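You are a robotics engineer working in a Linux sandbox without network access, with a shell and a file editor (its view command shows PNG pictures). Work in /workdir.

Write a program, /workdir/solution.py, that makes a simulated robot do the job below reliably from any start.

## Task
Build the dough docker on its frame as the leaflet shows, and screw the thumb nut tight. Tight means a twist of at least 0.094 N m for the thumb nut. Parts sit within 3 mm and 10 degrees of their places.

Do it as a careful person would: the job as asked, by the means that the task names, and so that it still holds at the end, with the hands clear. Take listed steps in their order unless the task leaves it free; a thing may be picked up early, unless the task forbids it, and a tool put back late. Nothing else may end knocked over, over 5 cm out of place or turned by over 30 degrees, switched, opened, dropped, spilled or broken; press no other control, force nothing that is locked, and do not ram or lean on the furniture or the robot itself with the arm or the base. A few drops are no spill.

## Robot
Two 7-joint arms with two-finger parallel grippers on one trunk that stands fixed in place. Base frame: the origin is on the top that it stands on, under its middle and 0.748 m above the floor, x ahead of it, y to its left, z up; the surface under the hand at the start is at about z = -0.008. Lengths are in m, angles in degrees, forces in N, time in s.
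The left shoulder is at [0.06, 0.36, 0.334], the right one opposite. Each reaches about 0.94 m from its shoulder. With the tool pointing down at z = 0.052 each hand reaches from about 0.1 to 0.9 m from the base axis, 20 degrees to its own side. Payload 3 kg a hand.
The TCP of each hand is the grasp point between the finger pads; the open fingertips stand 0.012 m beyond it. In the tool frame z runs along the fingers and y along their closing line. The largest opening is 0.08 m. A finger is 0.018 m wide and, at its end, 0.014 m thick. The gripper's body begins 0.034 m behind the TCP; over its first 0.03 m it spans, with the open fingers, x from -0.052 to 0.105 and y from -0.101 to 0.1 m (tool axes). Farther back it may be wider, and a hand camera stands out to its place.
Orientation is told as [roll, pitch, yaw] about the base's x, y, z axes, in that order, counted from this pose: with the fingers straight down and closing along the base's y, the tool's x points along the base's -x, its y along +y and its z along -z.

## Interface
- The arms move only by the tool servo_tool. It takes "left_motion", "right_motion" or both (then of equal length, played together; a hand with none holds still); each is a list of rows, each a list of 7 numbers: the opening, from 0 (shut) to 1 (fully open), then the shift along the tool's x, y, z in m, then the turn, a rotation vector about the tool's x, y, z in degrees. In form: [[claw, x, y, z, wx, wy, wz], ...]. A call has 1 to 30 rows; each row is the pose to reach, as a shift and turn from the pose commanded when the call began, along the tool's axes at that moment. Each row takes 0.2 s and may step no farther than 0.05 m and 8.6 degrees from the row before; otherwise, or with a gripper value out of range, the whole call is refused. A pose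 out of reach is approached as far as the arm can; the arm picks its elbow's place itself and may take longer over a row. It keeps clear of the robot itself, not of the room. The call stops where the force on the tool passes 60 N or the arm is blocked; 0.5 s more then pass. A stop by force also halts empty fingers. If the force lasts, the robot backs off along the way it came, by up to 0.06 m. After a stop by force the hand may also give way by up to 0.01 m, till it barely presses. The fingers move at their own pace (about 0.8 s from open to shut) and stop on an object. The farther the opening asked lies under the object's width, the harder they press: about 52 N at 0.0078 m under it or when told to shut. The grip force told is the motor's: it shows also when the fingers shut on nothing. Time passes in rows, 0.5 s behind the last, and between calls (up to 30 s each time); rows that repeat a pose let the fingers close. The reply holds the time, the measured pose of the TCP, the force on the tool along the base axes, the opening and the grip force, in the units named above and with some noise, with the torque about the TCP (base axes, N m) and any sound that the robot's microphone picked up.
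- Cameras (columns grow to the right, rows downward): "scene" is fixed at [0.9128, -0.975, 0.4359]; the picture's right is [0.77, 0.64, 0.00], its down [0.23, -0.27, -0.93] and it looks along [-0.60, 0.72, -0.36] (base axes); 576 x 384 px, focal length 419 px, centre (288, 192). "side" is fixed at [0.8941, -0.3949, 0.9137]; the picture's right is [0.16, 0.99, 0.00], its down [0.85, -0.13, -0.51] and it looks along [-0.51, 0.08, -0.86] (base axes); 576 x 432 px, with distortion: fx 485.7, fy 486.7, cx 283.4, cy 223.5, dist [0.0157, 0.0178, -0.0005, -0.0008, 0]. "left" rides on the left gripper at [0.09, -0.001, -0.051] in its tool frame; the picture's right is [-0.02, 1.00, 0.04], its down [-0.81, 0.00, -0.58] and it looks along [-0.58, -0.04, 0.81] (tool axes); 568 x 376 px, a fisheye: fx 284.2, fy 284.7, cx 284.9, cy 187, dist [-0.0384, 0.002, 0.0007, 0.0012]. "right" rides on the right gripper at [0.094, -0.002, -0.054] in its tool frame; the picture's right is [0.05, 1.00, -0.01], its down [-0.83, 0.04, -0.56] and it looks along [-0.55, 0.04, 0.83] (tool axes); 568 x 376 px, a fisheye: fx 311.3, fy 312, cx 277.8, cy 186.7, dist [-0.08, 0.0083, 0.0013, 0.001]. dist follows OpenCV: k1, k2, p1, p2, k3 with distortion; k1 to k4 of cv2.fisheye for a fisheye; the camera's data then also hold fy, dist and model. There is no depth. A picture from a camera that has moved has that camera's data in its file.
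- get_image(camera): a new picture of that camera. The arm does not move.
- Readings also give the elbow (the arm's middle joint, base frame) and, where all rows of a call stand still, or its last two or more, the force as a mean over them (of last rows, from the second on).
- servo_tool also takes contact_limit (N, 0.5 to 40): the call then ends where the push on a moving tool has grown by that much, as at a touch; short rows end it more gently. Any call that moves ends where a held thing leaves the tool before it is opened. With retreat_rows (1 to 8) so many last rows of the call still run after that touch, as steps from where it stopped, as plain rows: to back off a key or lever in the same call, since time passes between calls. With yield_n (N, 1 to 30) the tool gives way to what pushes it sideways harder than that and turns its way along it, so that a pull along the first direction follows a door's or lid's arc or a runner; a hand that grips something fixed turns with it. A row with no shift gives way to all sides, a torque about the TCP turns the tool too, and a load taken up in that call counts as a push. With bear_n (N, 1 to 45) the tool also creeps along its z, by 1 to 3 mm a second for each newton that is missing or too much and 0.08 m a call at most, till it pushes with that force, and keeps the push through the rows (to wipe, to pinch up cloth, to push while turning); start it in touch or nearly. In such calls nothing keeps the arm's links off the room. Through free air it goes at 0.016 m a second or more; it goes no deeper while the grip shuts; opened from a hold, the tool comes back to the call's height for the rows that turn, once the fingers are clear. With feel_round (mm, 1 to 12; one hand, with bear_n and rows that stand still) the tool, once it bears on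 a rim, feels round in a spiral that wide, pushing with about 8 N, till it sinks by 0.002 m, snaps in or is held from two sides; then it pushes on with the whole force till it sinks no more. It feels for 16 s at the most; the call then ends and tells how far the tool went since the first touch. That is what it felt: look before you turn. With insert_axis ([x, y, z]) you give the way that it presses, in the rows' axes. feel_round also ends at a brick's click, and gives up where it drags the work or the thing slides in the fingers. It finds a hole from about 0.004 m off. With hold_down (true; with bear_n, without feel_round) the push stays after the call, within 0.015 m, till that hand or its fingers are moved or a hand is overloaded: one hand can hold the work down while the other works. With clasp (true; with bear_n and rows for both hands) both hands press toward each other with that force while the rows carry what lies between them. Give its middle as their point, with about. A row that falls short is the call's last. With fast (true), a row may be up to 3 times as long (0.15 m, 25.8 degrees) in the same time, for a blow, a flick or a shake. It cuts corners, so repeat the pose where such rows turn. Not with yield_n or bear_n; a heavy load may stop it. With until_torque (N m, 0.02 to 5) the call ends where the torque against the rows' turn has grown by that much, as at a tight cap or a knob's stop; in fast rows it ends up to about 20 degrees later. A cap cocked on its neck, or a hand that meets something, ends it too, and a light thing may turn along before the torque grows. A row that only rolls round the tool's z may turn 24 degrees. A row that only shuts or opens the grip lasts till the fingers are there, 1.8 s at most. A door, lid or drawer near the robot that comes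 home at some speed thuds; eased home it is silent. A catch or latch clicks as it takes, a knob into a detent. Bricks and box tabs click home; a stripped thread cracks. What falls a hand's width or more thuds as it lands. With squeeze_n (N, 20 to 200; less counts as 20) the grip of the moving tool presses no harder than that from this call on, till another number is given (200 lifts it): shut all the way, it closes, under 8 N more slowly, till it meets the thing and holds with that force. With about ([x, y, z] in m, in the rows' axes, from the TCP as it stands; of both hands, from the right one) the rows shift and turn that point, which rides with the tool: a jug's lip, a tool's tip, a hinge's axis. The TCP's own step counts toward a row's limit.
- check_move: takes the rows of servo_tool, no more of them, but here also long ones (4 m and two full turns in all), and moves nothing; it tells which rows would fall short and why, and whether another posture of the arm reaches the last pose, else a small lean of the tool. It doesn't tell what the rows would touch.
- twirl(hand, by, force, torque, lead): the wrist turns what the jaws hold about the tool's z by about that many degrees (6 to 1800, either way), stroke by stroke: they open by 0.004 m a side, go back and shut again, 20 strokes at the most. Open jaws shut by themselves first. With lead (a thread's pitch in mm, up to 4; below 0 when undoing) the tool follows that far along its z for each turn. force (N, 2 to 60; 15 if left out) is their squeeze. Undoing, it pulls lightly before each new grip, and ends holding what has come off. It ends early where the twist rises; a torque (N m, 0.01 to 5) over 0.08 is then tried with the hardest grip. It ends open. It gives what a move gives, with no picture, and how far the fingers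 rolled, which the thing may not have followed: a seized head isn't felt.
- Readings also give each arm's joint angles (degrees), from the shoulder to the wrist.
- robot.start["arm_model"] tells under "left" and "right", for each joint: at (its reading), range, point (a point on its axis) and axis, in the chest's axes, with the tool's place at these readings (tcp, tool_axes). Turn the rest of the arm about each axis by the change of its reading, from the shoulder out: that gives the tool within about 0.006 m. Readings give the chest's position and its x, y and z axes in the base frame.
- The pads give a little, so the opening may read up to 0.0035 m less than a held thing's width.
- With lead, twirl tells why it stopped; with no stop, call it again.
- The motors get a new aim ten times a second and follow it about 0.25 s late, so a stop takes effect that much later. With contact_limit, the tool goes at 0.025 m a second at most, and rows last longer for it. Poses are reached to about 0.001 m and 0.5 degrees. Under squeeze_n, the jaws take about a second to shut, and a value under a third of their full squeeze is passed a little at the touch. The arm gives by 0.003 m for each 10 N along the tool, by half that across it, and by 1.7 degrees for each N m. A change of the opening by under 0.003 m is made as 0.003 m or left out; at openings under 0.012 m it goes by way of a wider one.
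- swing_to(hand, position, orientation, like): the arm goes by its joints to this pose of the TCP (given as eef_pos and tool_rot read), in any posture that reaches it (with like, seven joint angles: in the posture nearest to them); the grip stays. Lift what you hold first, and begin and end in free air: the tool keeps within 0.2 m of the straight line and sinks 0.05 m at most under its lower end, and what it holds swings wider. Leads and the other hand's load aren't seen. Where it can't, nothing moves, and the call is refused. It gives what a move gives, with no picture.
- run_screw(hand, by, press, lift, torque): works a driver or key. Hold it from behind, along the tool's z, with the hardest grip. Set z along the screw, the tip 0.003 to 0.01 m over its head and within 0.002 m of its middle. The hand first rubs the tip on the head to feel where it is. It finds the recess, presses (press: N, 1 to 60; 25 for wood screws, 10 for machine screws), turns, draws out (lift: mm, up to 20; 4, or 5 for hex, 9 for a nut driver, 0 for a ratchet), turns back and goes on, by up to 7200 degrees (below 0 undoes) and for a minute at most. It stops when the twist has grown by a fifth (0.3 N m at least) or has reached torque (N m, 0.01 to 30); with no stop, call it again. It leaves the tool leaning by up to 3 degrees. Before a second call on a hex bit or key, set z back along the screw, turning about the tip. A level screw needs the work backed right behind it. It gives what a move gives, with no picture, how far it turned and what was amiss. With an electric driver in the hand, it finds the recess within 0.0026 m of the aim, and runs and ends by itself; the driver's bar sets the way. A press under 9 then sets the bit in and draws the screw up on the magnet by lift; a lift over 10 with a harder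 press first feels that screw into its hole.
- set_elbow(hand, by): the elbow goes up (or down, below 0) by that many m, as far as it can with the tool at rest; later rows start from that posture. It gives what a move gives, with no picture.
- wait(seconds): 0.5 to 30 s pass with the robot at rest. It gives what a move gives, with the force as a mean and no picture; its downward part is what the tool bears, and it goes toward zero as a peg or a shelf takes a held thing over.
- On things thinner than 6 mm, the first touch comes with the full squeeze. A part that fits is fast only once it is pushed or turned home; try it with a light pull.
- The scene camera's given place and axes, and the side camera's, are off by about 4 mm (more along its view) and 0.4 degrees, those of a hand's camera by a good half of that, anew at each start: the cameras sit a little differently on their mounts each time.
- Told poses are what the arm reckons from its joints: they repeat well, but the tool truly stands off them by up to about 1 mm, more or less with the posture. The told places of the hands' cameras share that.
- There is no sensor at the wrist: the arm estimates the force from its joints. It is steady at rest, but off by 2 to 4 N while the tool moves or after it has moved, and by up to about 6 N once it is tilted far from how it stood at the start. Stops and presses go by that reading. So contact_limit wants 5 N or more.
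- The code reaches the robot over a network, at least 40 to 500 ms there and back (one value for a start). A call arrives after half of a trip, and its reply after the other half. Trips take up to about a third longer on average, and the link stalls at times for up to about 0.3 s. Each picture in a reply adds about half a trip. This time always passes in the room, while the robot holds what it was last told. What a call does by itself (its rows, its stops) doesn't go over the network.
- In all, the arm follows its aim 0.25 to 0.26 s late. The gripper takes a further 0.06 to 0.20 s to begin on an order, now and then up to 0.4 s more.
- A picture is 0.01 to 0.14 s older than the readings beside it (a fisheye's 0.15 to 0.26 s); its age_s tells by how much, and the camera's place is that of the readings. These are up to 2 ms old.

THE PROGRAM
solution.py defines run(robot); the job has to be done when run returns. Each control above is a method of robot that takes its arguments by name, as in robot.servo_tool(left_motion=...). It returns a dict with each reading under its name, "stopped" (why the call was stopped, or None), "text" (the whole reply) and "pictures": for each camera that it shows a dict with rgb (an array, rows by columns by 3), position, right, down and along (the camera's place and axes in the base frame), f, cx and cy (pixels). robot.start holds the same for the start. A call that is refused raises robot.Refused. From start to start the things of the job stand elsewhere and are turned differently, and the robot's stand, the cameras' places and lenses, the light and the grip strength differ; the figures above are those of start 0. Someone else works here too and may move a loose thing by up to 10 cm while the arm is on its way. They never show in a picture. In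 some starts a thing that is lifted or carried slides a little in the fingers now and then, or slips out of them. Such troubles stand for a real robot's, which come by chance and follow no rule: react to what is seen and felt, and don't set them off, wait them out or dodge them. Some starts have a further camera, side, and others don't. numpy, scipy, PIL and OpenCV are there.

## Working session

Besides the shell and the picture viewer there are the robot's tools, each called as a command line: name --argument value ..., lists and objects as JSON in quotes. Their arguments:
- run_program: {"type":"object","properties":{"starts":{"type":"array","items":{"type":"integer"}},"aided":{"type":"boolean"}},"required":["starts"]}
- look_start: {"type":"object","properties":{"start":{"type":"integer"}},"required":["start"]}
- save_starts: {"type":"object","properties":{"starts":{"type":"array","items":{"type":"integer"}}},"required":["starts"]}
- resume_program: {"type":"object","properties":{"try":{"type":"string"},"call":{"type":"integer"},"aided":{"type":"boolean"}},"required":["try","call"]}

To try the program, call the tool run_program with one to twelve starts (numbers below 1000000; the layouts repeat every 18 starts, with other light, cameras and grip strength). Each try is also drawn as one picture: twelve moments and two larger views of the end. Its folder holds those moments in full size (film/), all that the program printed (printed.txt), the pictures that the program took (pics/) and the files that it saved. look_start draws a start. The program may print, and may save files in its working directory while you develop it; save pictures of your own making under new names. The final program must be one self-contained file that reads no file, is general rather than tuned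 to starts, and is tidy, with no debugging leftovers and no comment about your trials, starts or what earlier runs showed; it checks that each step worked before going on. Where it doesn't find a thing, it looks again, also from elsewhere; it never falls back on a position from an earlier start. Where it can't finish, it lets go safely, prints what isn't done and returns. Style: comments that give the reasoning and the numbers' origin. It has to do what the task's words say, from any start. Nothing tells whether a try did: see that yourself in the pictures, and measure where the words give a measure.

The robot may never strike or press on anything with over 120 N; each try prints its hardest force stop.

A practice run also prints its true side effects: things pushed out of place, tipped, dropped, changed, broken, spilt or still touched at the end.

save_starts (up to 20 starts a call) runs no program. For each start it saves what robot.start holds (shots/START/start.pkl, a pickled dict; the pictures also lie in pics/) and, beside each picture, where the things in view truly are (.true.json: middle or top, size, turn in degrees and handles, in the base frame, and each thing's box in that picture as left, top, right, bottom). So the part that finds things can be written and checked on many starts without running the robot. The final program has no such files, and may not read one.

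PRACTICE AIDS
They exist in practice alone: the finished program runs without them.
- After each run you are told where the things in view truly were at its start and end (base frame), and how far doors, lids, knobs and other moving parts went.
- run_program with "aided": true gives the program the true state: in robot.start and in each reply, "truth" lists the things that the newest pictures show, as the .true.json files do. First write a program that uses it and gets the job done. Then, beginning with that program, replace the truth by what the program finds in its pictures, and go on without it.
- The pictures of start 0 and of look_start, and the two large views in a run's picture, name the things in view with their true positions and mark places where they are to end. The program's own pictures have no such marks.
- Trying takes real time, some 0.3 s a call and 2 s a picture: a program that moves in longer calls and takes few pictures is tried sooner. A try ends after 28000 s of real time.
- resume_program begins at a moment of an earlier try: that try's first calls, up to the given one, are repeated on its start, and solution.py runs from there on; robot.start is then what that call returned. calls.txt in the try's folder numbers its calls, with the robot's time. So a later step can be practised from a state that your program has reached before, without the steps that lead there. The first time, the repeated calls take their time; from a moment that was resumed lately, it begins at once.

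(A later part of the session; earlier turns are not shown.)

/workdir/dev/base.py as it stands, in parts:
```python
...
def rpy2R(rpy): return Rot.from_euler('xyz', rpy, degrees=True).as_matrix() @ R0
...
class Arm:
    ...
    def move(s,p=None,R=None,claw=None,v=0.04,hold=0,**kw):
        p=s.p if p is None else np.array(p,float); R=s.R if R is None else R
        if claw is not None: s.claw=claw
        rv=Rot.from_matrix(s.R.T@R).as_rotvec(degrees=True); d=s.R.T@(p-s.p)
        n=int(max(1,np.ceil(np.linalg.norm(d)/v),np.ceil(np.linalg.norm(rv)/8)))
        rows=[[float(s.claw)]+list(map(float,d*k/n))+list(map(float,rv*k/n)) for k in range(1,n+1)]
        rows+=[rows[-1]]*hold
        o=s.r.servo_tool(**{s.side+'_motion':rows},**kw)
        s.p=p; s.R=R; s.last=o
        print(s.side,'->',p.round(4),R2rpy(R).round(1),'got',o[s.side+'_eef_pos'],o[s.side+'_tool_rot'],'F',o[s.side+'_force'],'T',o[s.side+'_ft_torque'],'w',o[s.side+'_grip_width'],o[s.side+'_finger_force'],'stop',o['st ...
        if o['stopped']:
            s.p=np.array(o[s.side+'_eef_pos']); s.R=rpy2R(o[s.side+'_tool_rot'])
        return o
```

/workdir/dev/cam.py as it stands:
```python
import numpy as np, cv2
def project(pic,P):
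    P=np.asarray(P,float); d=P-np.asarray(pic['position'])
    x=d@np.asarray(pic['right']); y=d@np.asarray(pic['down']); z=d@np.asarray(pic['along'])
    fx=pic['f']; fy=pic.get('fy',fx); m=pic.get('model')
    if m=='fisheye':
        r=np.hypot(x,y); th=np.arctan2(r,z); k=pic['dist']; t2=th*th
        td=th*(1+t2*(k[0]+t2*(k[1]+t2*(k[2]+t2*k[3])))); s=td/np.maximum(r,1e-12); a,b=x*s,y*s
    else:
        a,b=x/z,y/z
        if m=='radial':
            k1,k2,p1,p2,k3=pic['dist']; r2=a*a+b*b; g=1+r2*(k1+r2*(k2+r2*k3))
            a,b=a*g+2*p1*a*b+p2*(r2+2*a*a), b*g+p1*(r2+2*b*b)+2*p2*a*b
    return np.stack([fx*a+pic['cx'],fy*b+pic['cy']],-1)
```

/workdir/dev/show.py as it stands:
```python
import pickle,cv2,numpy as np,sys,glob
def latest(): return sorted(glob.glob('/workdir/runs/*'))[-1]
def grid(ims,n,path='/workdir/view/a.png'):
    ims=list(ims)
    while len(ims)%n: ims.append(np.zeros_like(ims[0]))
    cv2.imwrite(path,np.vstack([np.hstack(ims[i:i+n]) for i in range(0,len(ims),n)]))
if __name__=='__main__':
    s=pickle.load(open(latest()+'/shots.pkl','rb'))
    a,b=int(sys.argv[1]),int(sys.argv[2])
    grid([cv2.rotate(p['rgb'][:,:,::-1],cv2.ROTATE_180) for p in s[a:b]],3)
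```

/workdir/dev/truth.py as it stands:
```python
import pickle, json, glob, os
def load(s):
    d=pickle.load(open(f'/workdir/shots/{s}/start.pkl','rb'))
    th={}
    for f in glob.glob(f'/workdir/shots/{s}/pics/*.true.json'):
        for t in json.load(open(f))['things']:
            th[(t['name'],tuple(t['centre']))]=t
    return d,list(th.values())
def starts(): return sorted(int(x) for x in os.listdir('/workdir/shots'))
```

View /workdir/view/a.png

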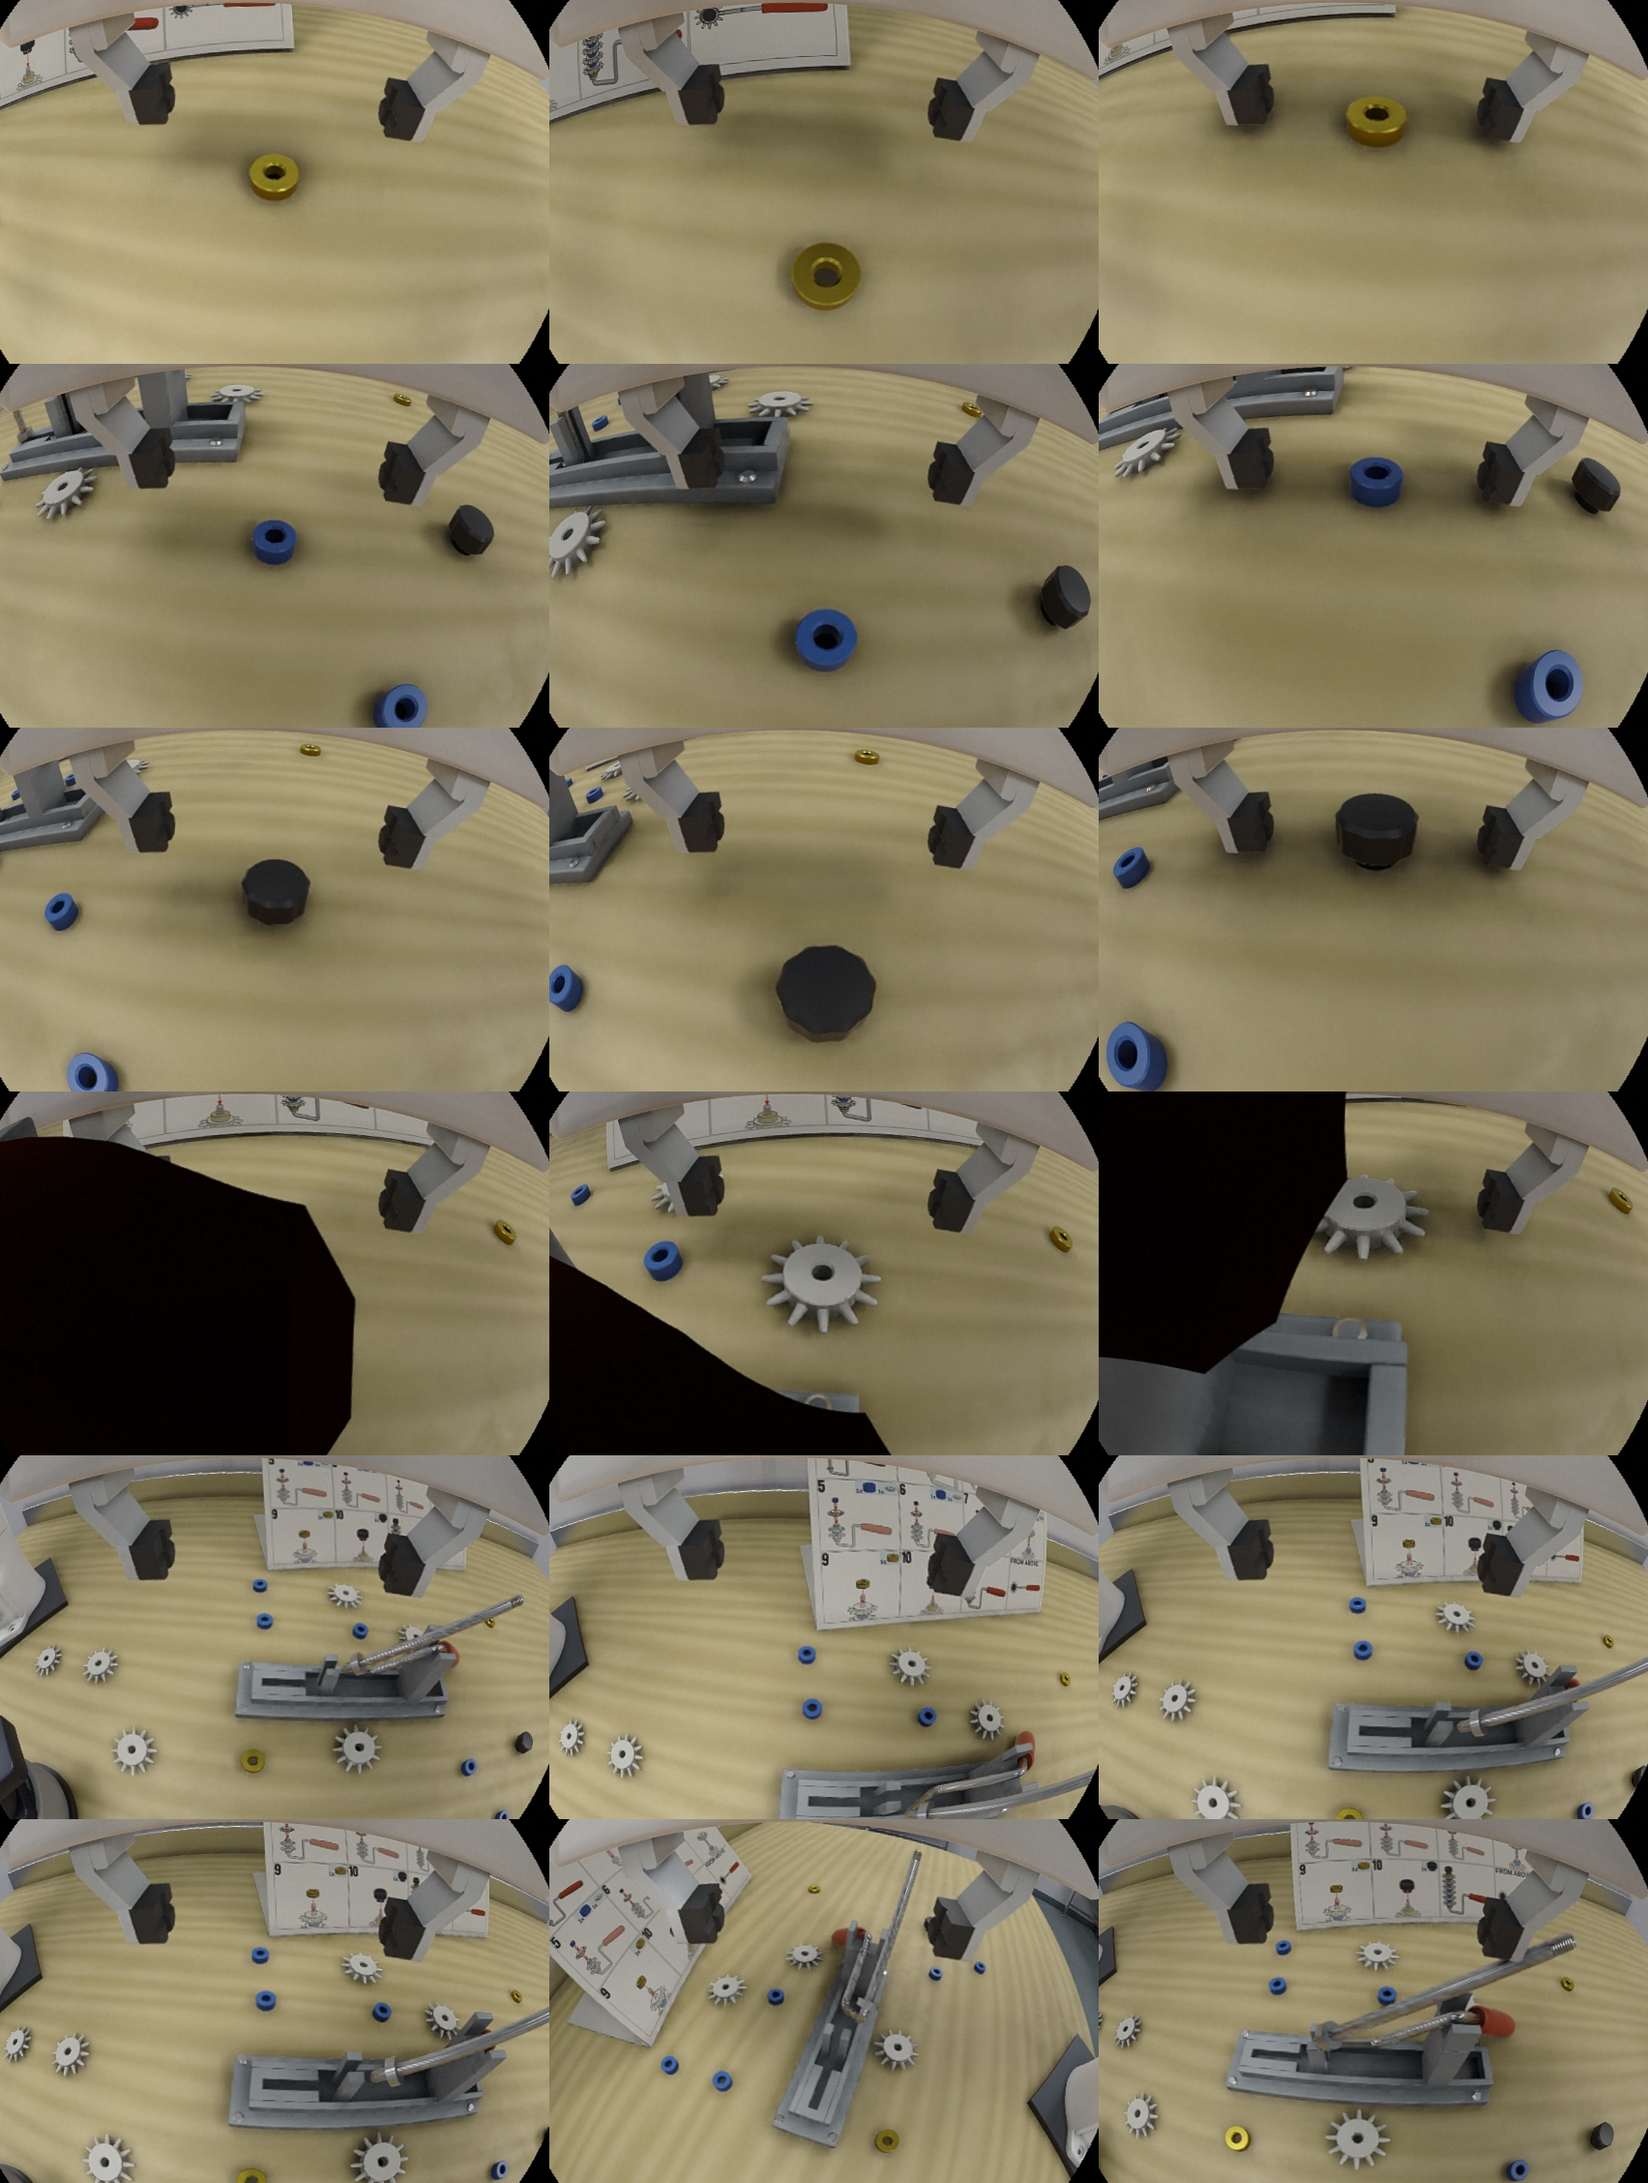

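```bash
cd /workdir/dev; cat > rect.py <<'E'
import numpy as np, cv2
from cam import project
def plane(pic,o,u,v,ur,vr,res,step=0.02,grid=True):
    a=np.arange(ur[0],ur[1],res); b=np.arange(vr[0],vr[1],res)
    P=np.asarray(o)+a[None,:,None]*np.asarray(u,float)+b[:,None,None]*np.asarray(v,float)
    m=project(pic,P).astype(np.float32)
    im=cv2.remap(np.ascontiguousarray(pic['rgb'][:,:,::-1]),m[...,0],m[...,1],cv2.INTER_CUBIC)
    if grid:
        ov=im.copy()
        for k in range(int(np.ceil(ur[0]/step)),int(ur[1]/step)+1):
            x=int(round((k*step-ur[0])/res)); cv2.line(ov,(x,0),(x,im.shape[0]),(0,255,0),1)
        for k in range(int(np.ceil(vr[0]/step)),int(vr[1]/step)+1):
            y=int(round((k*step-vr[0])/res)); cv2.line(ov,(0,y),(im.shape[1],y),(0,255,0),1)
        im=cv2.addWeighted(im,0.75,ov,0.25,0)
        for k in range(int(np.ceil(ur[0]/step)),int(ur[1]/step)+1):
            x=int(round((k*step-ur[0])/res)); cv2.putText(im,f'{k*step*1000:.0f}',(x+1,10),0,0.35,(0,0,255))
        for k in range(int(np.ceil(vr[0]/step)),int(vr[1]/step)+1):
            y=int(round((k*step-vr[0])/res)); cv2.putText(im,f'{k*step*1000:.0f}',(0,y),0,0.35,(0,0,255))
    return im
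E
python3 - <<'E'
from rect import *; from truth import *; from show import grid
import numpy as np
# best side-on views of a hand and of the frame
c=[];f=[];g=[]
for s in starts():
    d,th=load(s)
    fr=[t for t in th if t['name']=='docker frame'][0]; y=np.radians(fr['yaw']); u=np.array([np.cos(y),np.sin(y),0]); n=np.array([-u[1],u[0],0])
    for cam,p in d['pictures'].items():
        v=np.array(fr['centre'])-p['position']; px=project(p,fr['centre'])
        if 60<px[0]<500 and 60<px[1]<330: f.append((abs(v@n)/np.linalg.norm(v)*p['f']/np.linalg.norm(v),s,cam))
        if cam in('left','right'): continue
        for h in ('left','right'):
            q=np.array(d[h+'_eef_pos'])+[0,0,0.1]; v=q-p['position']; px=project(p,q+[0,0,0.1])
            if 60<px[0]<500 and 0<px[1]<380: c.append((abs(v[1])/np.linalg.norm(v),s,cam,h)); g.append((abs(v[0])/np.linalg.norm(v),s,cam,h))
c.sort(reverse=True); f.sort(reverse=True); g.sort(reverse=True); print(c[:8],f[:8],g[:6])
ims=[]
for _,s,cam,h in c[:6:2]:
    d,th=load(s); ims.append(plane(d['pictures'][cam],d[h+'_eef_pos'],[-1,0,0],[0,0,-1],(-0.1,0.2),(-0.3,0.03),0.0006))
grid(ims,3)
E
```

```text
[(np.float64(0.9955469400335595), 23, 'scene', 'right'), (np.float64(0.9695100400666277), 27, 'scene', 'left'), (np.float64(0.960696980559544), 15, 'scene', 'left'), (np.float64(0.9554746860643809), 14, 'scene', 'right'), (np.float64(0.950479666322314), 5, 'side', 'right'), (np.float64(0.9007972025430847), 5, 'side', 'left'), (np.float64(0.8899248637181708), 7, 'side', 'left'), (np.float64(0.8822150255788084), 15, 'scene', 'right')] [(np.float64(561.6526763952463), 29, 'right'), (np.float64(532.3166348773914), 35, 'right'), (np.float64(507.1965753128035), 27, 'right'), (np.float64(480.8833469121343), 15, 'right'), (np.float64(476.34356125101857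), 32, 'left'), (np.float64(466.0543755197918), 36, 'right'), (np.float64(462.65671877482083), 18, 'right'), (np.float64(448.3906861133351), 0, 'right')] [(np.float64(0.9708426651559879), 26, 'scene', 'right'), (np.float64(0.9127782501105492), 37, 'side', 'left'), (np.float64(0.8824360855799556), 8, 'side', 'right'), (np.float64(0.8668888566575418), 23, 'side', 'right'), (np.float64(0.8589652452192051), 26, 'side', 'right'), (np.float64(0.8242697083101358), 27, 'side', 'right')]
```

View /workdir/view/a.png

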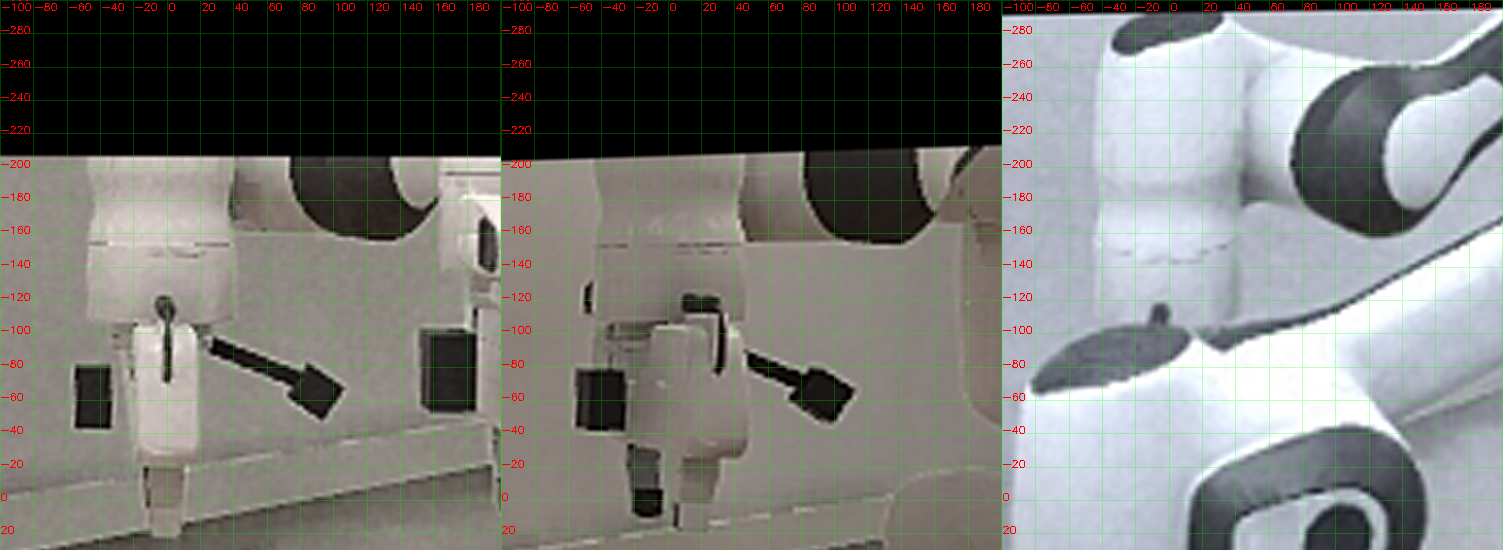

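```bash
cd /workdir; sed -i "s/,list(o\['pictures'\]))/)/" dev/base.py; cat dev/base.py > solution.py; cat >> solution.py <<'E'
def run(robot):
    L=Arm(robot,'left'); A=Arm(robot,'right')
    shots=[]
    def snap(c='right'):
        o=robot.get_image(camera=c); p=o['pictures'][c]; p['tcp']=A.last['right_eef_pos']; p['rot']=A.last['right_tool_rot']; shots.append(p)
        pickle.dump(shots,open('shots.pkl','wb')); return o
    ax=np.array([0.285,-0.045])
    A.move([0.33,-0.13,0.25],rpy2R([0,0,43]),hold=2); snap()
    for d,z in ((-0.03,0.19),(0.05,0.19),(0,0.18),(0,0.16)):
        A.move([ax[0]+d,ax[1]+d,z],hold=2); o=snap()
    A.move([*ax,0.2])
    A.move([*ax,0.18],rpy2R([0,0,-47]),hold=2); snap()
    A.move([*ax,0.18],rpy2R([0,0,133]),hold=2); snap()
    A.move([0.38,-0.07,0.19],rpy2R([0,0,43]),hold=2); snap()
    A.move([0.3,-0.16,0.19],rpy2R([0,0,43]))
    A.move([0.29,-0.17,0.10],rpy2R([0,-25,43]),hold=2); snap()
    A.move([0.3,-0.16,0.19],rpy2R([0,0,43]))
    A.move([0.55,-0.3,0.19],rpy2R([0,0,10]),claw=0.4)
    A.move([0.55,-0.3,0.02],hold=2)
    for k in range(5): A.move(A.p+[0.0003,0,0],hold=1)
    for k in range(5): A.move(A.p-[0.0003,0,0],hold=1)
    for k in range(4): A.move(A.p+[0,0.0003,0.0003],hold=1)
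    o=A.move([0.55,-0.3,-0.01],v=0.002,contact_limit=6); print(o['text'][:100])
    o=robot.wait(seconds=0.5); print(o['right_eef_pos'],o['right_force'])
    snap()
    for k in range(6): A.move(A.p+[0,0,0.0005],hold=1)
    A.move([0.55,-0.3,0.04],claw=0.6)
    A.move([0.631,-0.223,0.04],hold=2); snap()
    A.move([0.631,-0.223,0.0045],hold=2); snap()
    o=A.move(claw=0,hold=3,squeeze_n=30); snap()
    A.move([0.631,-0.223,0.2],hold=2); snap()
    A.move([*ax,0.2],rpy2R([0,0,43]),hold=2); snap()
E
```

```text
(no output)
```

run_program --starts '[10]' --aided true

```text
start 10: the program ran to its end; ended at 71 s after 57 calls; force stops 0; side effects: pricker bush is still touched; picture: runs/006_start10/film.png
truly, at the start (base frame, m): end bush middle [0.631, -0.223, -0.005], turned -17.0 degrees; spiked disc middle [0.161, 0.105, -0.004], turned -129.0 degrees; spacer middle [0.423, -0.067, -0.004], turned -44.0 degrees; spiked disc middle [0.096, 0.172, -0.004], turned 131.0 degrees; spacer middle [0.349, -0.36, -0.004], turned -136.0 degrees; spiked disc middle [0.144, -0.01, -0.004], turned 174.0 degrees; spacer middle [0.348, 0.022, -0.004], turned -32.0 degrees; spiked disc middle [0.47, -0.128, -0.004], turned -13.0 degrees; spacer middle [0.388, 0.072, -0.004], turned 176.0 degrees; spiked disc middle [0.46, -0.018, -0.004], turned 10.0 degrees; spacer middle [0.37, -0.274, -0.004], turned 176.0 degrees; spiked disc middle [0.302, -0.152, -0.004], turned 44.0 degrees; end bush middle [0.226, -0.09, -0.005], turned -70.0 degrees; thumb nut middle [0.453, -0.346, 0.001], turned -22.0 degrees; leaflet middle [0.632, 0.048, 0.115], turned -36.0 degrees; docker frame middle [0.347, -0.112, 0.08], turned -47.0 degrees
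truly, at the end (base frame, m): end bush middle [0.285, -0.045, 0.19], turned 8.0 degrees; spiked disc middle [0.161, 0.105, -0.004], turned -129.0 degrees; spacer middle [0.423, -0.067, -0.004], turned -44.0 degrees; spiked disc middle [0.096, 0.172, -0.004], turned 131.0 degrees; spacer middle [0.349, -0.36, -0.004], turned -136.0 degrees; spiked disc middle [0.144, -0.01, -0.004], turned 174.0 degrees; spacer middle [0.348, 0.022, -0.004], turned -32.0 degrees; spiked disc middle [0.47, -0.128, -0.004], turned -13.0 degrees; spacer middle [0.388, 0.072, -0.004], turned 176.0 degrees; spiked disc middle [0.46, -0.018, -0.004], turned 10.0 degrees; spacer middle [0.37, -0.274, -0.004], turned 176.0 degrees; spiked disc middle [0.302, -0.152, -0.004], turned 44.0 degrees; end bush middle [0.226, -0.09, -0.005], turned -70.0 degrees; thumb nut middle [0.453, -0.346, 0.001], turned -22.0 degrees; docker frame middle [0.347, -0.112, 0.08], turned -47.0 degrees; leaflet middle [0.632, 0.048, 0.115], turned -36.0 degrees
 0.0321 0.1 stop None t 48.7
right -> [ 0.55 -0.3  -0.01] [ 0.  0. 10.] got [0.5505, -0.2993, 0.0034] [0.0, 0.1, 10.1] F [1.0, 0.2, 1.6] T [0.08, 0.14, 0.18] w 0.0321 0.1 stop stopped in row 11 (right hand): the force on the tool changed by as much as was asked; the commanded pose now lies on the row's line, as far along as the tool got t 51.5
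t: 51.5
left_eef_pos: [0.5129, 0.1992, 0.3973]
left_tool_rot: [0.0, 0.0, 0.0]
left_force: [-0.3, -0.
[0.5505, -0.2993, 0.0034] [1.3, 0.1, 1.0]
right -> [ 0.5505 -0.2993  0.0039] [-0.   0.1 10.1] got [0.5505, -0.2993, 0.0034] [0.0, 0.1, 10.1] F [1.3, 0.2, 1.0] T [0.08, 0.14, 0.16] w 0.0321 0.0 stop None t 53.9
right -> [ 0.5505 -0.2993  0.0044] [-0.   0.1 10.1] got [0.5507, -0.2995, 0.0043] [0.0, 0.1, 10.1] F [1.5, 0.1, 1.2] T [0.08, 0.19, 0.14] w 0.0321 0.1 stop None t 54.9
right -> [ 0.5505 -0.2993  0.0049] [-0.   0.1 10.1] got [0.5507, -0.2995, 0.0042] [0.0, 0.1, 10.1] F [1.5, 0.3, 1.2] T [0.06, 0.2, 0.14] w 0.0321 0.0 stop None t 56.0
right -> [ 0.5505 -0.2993  0.0054] [-0.   0.1 10.1] got [0.5505, -0.2992, 0.0051] [0.0, 0.1, 10.1] F [1.3, 0.0, 0.9] T [0.11, 0.17, 0.13] w 0.0321 0.0 stop None t 57.0
right -> [ 0.5505 -0.2993  0.0059] [-0.   0.1 10.1] got [0.5505, -0.2992, 0.0051] [0.0, 0.1, 10.1] F [1.3, 0.2, 0.9] T [0.1, 0.17, 0.12] w 0.0321 0.1 stop None t 58.0
right -> [ 0.5505 -0.2993  0.0064] [-0.   0.1 10.1] got [0.5506, -0.2993, 0.0063] [0.0, 0.1, 10.1] F [1.1, 0.5, 0.7] T [0.04, 0.15, 0.08] w 0.0321 0.0 stop None t 59.0
right -> [ 0.55 -0.3   0.04] [-0.   0.1 10.1] got [0.549, -0.3002, 0.0398] [0.0, 0.1, 10.1] F [0.6, -0.6, -0.1] T [0.21, -0.03, 0.1] w 0.0481 0.0 stop None t 60.4
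right -> [ 0.631 -0.223  0.04 ] [-0.   0.1 10.1] got [0.6306, -0.2226, 0.0404] [0.0, 0.1, 10.1] F [-0.1, -1.5, -0.5] T [0.24, -0.15, 0.21] w 0.0481 0.0 stop None t 62.0
right -> [ 0.631  -0.223   0.0045] [-0.   0.1 10.1] got [0.6311, -0.2237, 0.0045] [0.0, 0.1, 10.1] F [0.1, -0.7, 0.1] T [0.15, 0.01, 0.14] w 0.0481 0.0 stop None t 63.5
right -> [ 0.631  -0.223   0.0045] [-0.   0.1 10.1] got [0.6311, -0.2237, 0.0046] [0.0, 0.1, 10.1] F [0.1, -0.8, 0.5] T [0.16, 0.01, 0.13] w 0.0203 30.2 stop None t 65.5
right -> [ 0.631 -0.223  0.2  ] [-0.   0.1 10.1] got [0.6301, -0.2233, 0.2001] [0.0, 0.1, 10.1] F [0.1, -0.8, -1.3] T [0.19, -0.01, -0.01] w 0.0203 30.4 stop None t 67.7
right -> [ 0.285 -0.045  0.2  ] [ 0.  0. 43.] got [0.2843, -0.0447, 0.2] [-0.2, 0.0, 42.7] F [0.3, -0.4, -0.5] T [0.21, -0.03, 0.21] w 0.0198 29.4 stop None t 71.0
```

```bash
cd /workdir; python3 dev/show.py 0 15; sed -n 14,28p $(ls -d runs/* | tail -1)/printed.txt | cut -c1-130
```

```text
right -> [ 0.55 -0.3   0.02] [ 0.  0. 10.] got [0.5497, -0.3002, 0.0199] [0.0, 0.1, 10.1] F [-0.2, -1.1, 0.2] T [0.22, 0.02, 0.17]
right -> [ 0.5503 -0.3     0.02  ] [ 0.  0. 10.] got [0.5503, -0.2996, 0.0199] [0.0, 0.1, 10.1] F [-0.5, -1.2, 0.7] T [0.2, -0.03,
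right -> [ 0.5506 -0.3     0.02  ] [ 0.  0. 10.] got [0.5509, -0.3003, 0.0197] [0.0, 0.1, 10.1] F [-0.3, -1.2, 0.1] T [0.18, 0.01,
right -> [ 0.5509 -0.3     0.02  ] [ 0.  0. 10.] got [0.5509, -0.3003, 0.0197] [0.0, 0.1, 10.1] F [-0.4, -1.2, 0.0] T [0.18, 0.0, 
right -> [ 0.5512 -0.3     0.02  ] [ 0.  0. 10.] got [0.5509, -0.3003, 0.0197] [0.0, 0.1, 10.1] F [-0.3, -1.1, 0.2] T [0.17, 0.01,
right -> [ 0.5515 -0.3     0.02  ] [ 0.  0. 10.] got [0.5509, -0.3003, 0.0197] [0.0, 0.1, 10.1] F [-0.2, -1.1, 0.2] T [0.17, 0.02,
right -> [ 0.5512 -0.3     0.02  ] [ 0.  0. 10.] got [0.5509, -0.3003, 0.0197] [0.0, 0.1, 10.1] F [-0.3, -1.1, 0.2] T [0.17, 0.01,
right -> [ 0.5509 -0.3     0.02  ] [ 0.  0. 10.] got [0.5509, -0.3003, 0.0197] [0.0, 0.1, 10.1] F [-0.3, -1.1, 0.1] T [0.17, 0.02,
right -> [ 0.5506 -0.3     0.02  ] [ 0.  0. 10.] got [0.5509, -0.3003, 0.0197] [0.0, 0.1, 10.1] F [-0.4, -1.2, 0.1] T [0.18, 0.01,
right -> [ 0.5503 -0.3     0.02  ] [ 0.  0. 10.] got [0.5505, -0.3, 0.0196] [0.0, 0.1, 10.1] F [0.1, -1.4, 0.0] T [0.24, 0.04, 0.0
right -> [ 0.55 -0.3   0.02] [ 0.  0. 10.] got [0.5505, -0.3001, 0.0196] [0.0, 0.1, 10.1] F [0.1, -1.4, 0.0] T [0.23, 0.04, 0.09] 
right -> [ 0.55   -0.2997  0.0203] [ 0.  0. 10.] got [0.5505, -0.3001, 0.0196] [0.0, 0.1, 10.1] F [0.0, -1.4, 0.2] T [0.24, 0.03, 
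right -> [ 0.55   -0.2994  0.0206] [ 0.  0. 10.] got [0.55, -0.2994, 0.0206] [0.0, 0.1, 10.1] F [0.5, -1.5, 0.0] T [0.3, 0.04, 0.0
right -> [ 0.55   -0.2991  0.0209] [ 0.  0. 10.] got [0.55, -0.2994, 0.0206] [0.0, 0.1, 10.1] F [0.4, -1.5, 0.0] T [0.29, 0.03, 0.
right -> [ 0.55   -0.2988  0.0212] [ 0.  0. 10.] got [0.55, -0.2993, 0.0206] [0.0, 0.1, 10.1] F [0.5, -1.6, 0.1] T [0.3, 0.03, 0.0
```

View /workdir/view/a.png

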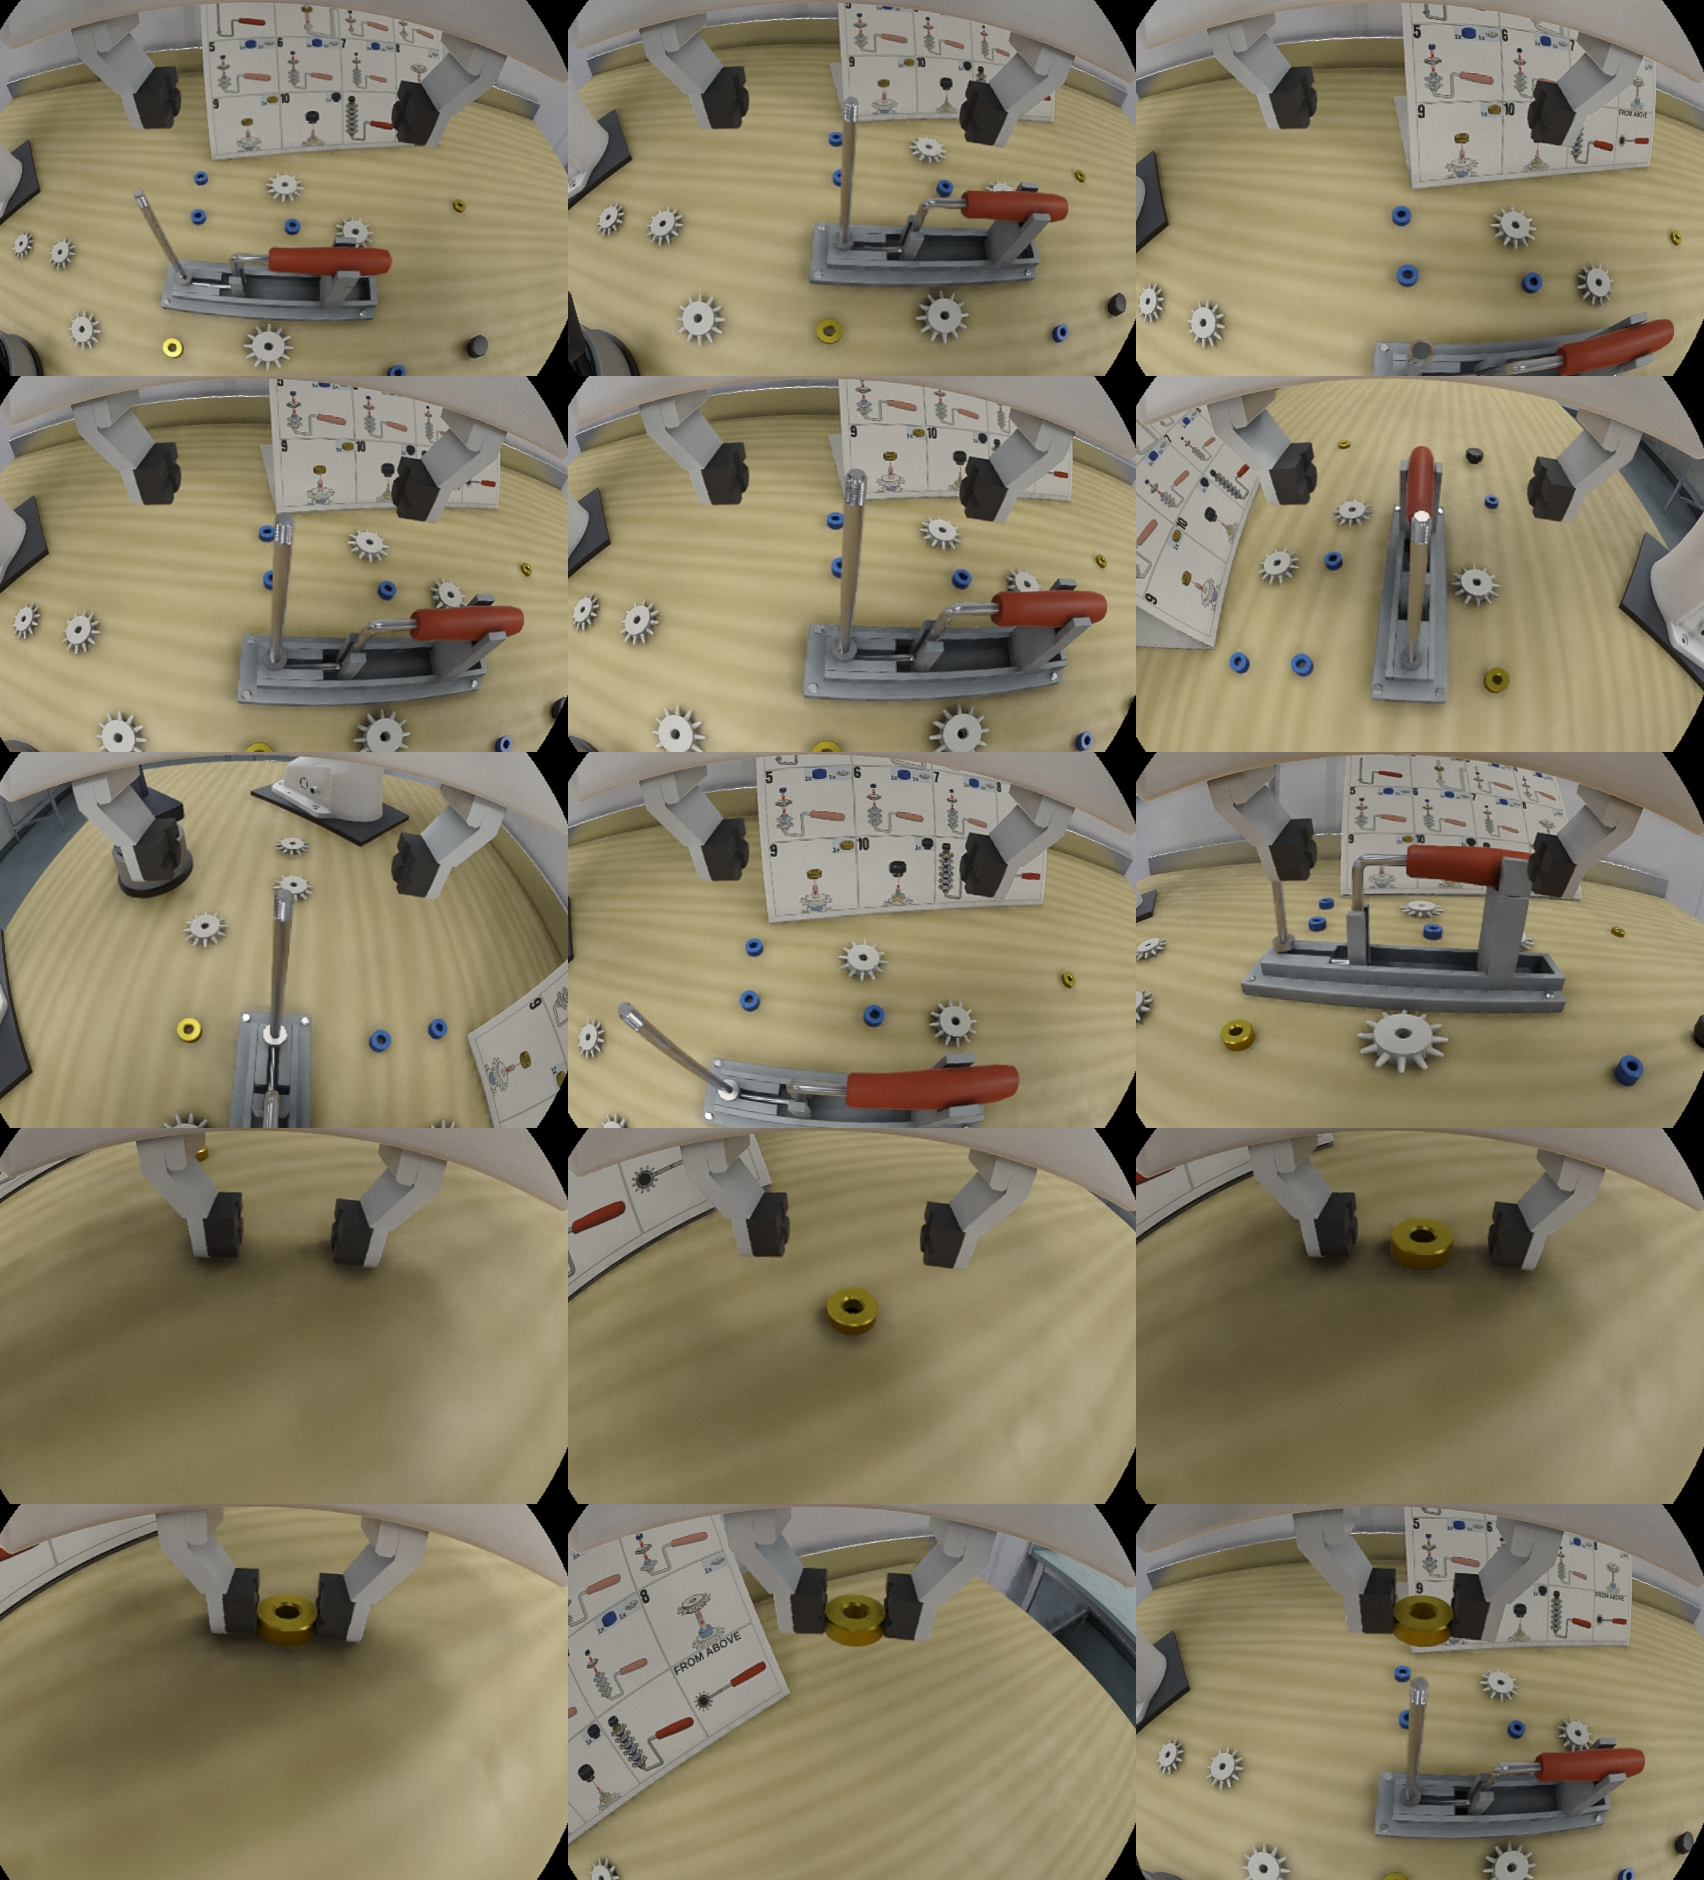

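```bash
cd /workdir/dev; python3 - <<'E'
from rect import *; from show import grid
import pickle
s=pickle.load(open('../runs/006_start10/shots.pkl','rb'))
ims=[]
ax=np.array([0.285,-0.045,0.159])
for i in (1,3,4,5,6,7,14):
    p=s[i]; v=ax-p['position']; v[2]=0; v/=np.linalg.norm(v); u=np.array([v[1],-v[0],0])
    ims.append(plane(p,ax,u,[0,0,-1],(-0.012,0.012),(-0.012,0.03),0.00012,step=0.005))
top=np.hstack(ims)
y=np.radians(-47); u=np.array([np.cos(y),np.sin(y),0]); n=np.array([-u[1],u[0],0])
o=np.array([0.285,-0.045,-0.009])
a=plane(s[8],o,u,[0,0,-1],(-0.05,0.23),(-0.12,0.02),0.0004)
b=plane(s[0],o+[0,0,0.008],u,-n,(-0.05,0.23),(-0.07,0.07),0.0004)
bot=np.hstack([a[:350,:700],b[:350,:700]])
cv2.imwrite('../view/a.png',np.vstack([top[:,:1400],bot]))
E
```

```text
(no output)
```

View /workdir/view/a.png

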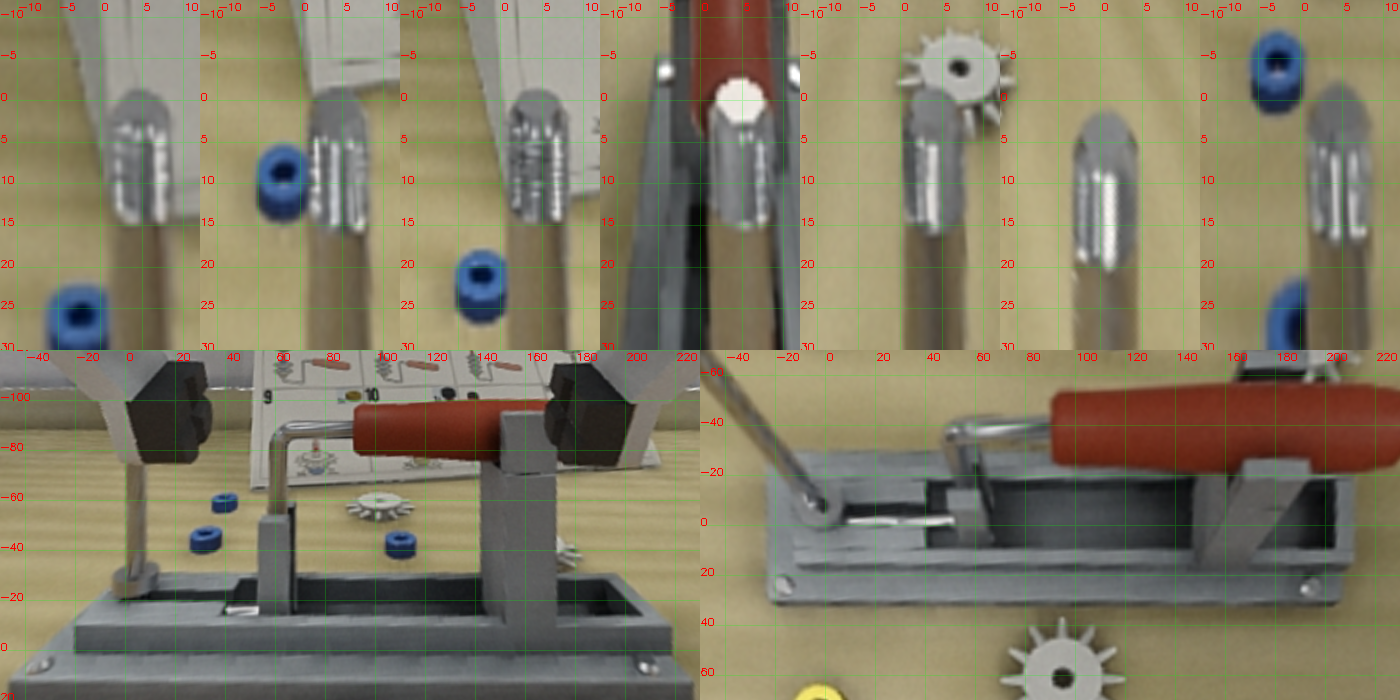

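```bash
cd /workdir
cat dev/base.py > solution.py; cat >> solution.py <<'E'
def run(robot):
    A=Arm(robot,'right'); A.claw=0; A.p=np.array([0.285,-0.045,0.2]); A.R=rpy2R([0,0,43])
    shots=[]
    def snap(c='right'):
        o=robot.get_image(camera=c); p=o['pictures'][c]; p['tcp']=A.last['right_eef_pos']; p['rot']=A.last['right_tool_rot']; shots.append(p)
        pickle.dump(shots,open('shots.pkl','wb')); return o
    ax=np.array([0.2852,-0.0454])
    def put(w):
        A.move([*ax,0.176],hold=1)
        A.move([*ax,0.135],v=0.004,contact_limit=6); snap()
        o=A.move(claw=w/0.08,hold=2); print([l for l in o['text'].split('\n') if not l.startswith(('left','right','chest'))])
        A.move([*ax,0.2],hold=1); o=snap(); print([t for t in o['truth'] if t['centre'][2]>0.01 and t['name']!='leaflet'])
    def get(q,w,yaw):
        A.move([*q,0.2],rpy2R([0,0,yaw]),claw=w/0.08)
        A.move([*q,0.03]); A.move([*q,0.0045],hold=1)
        A.move(claw=0,hold=3,squeeze_n=30); snap()
        A.move([*q,0.2]); A.move([*ax,0.2],rpy2R([0,0,43]))
    put(0.035)
    get((0.46,-0.018),0.07,55); put(0.065)
    get((0.37,-0.274),0.04,43); put(0.035)
E
```

```text
(no output)
```

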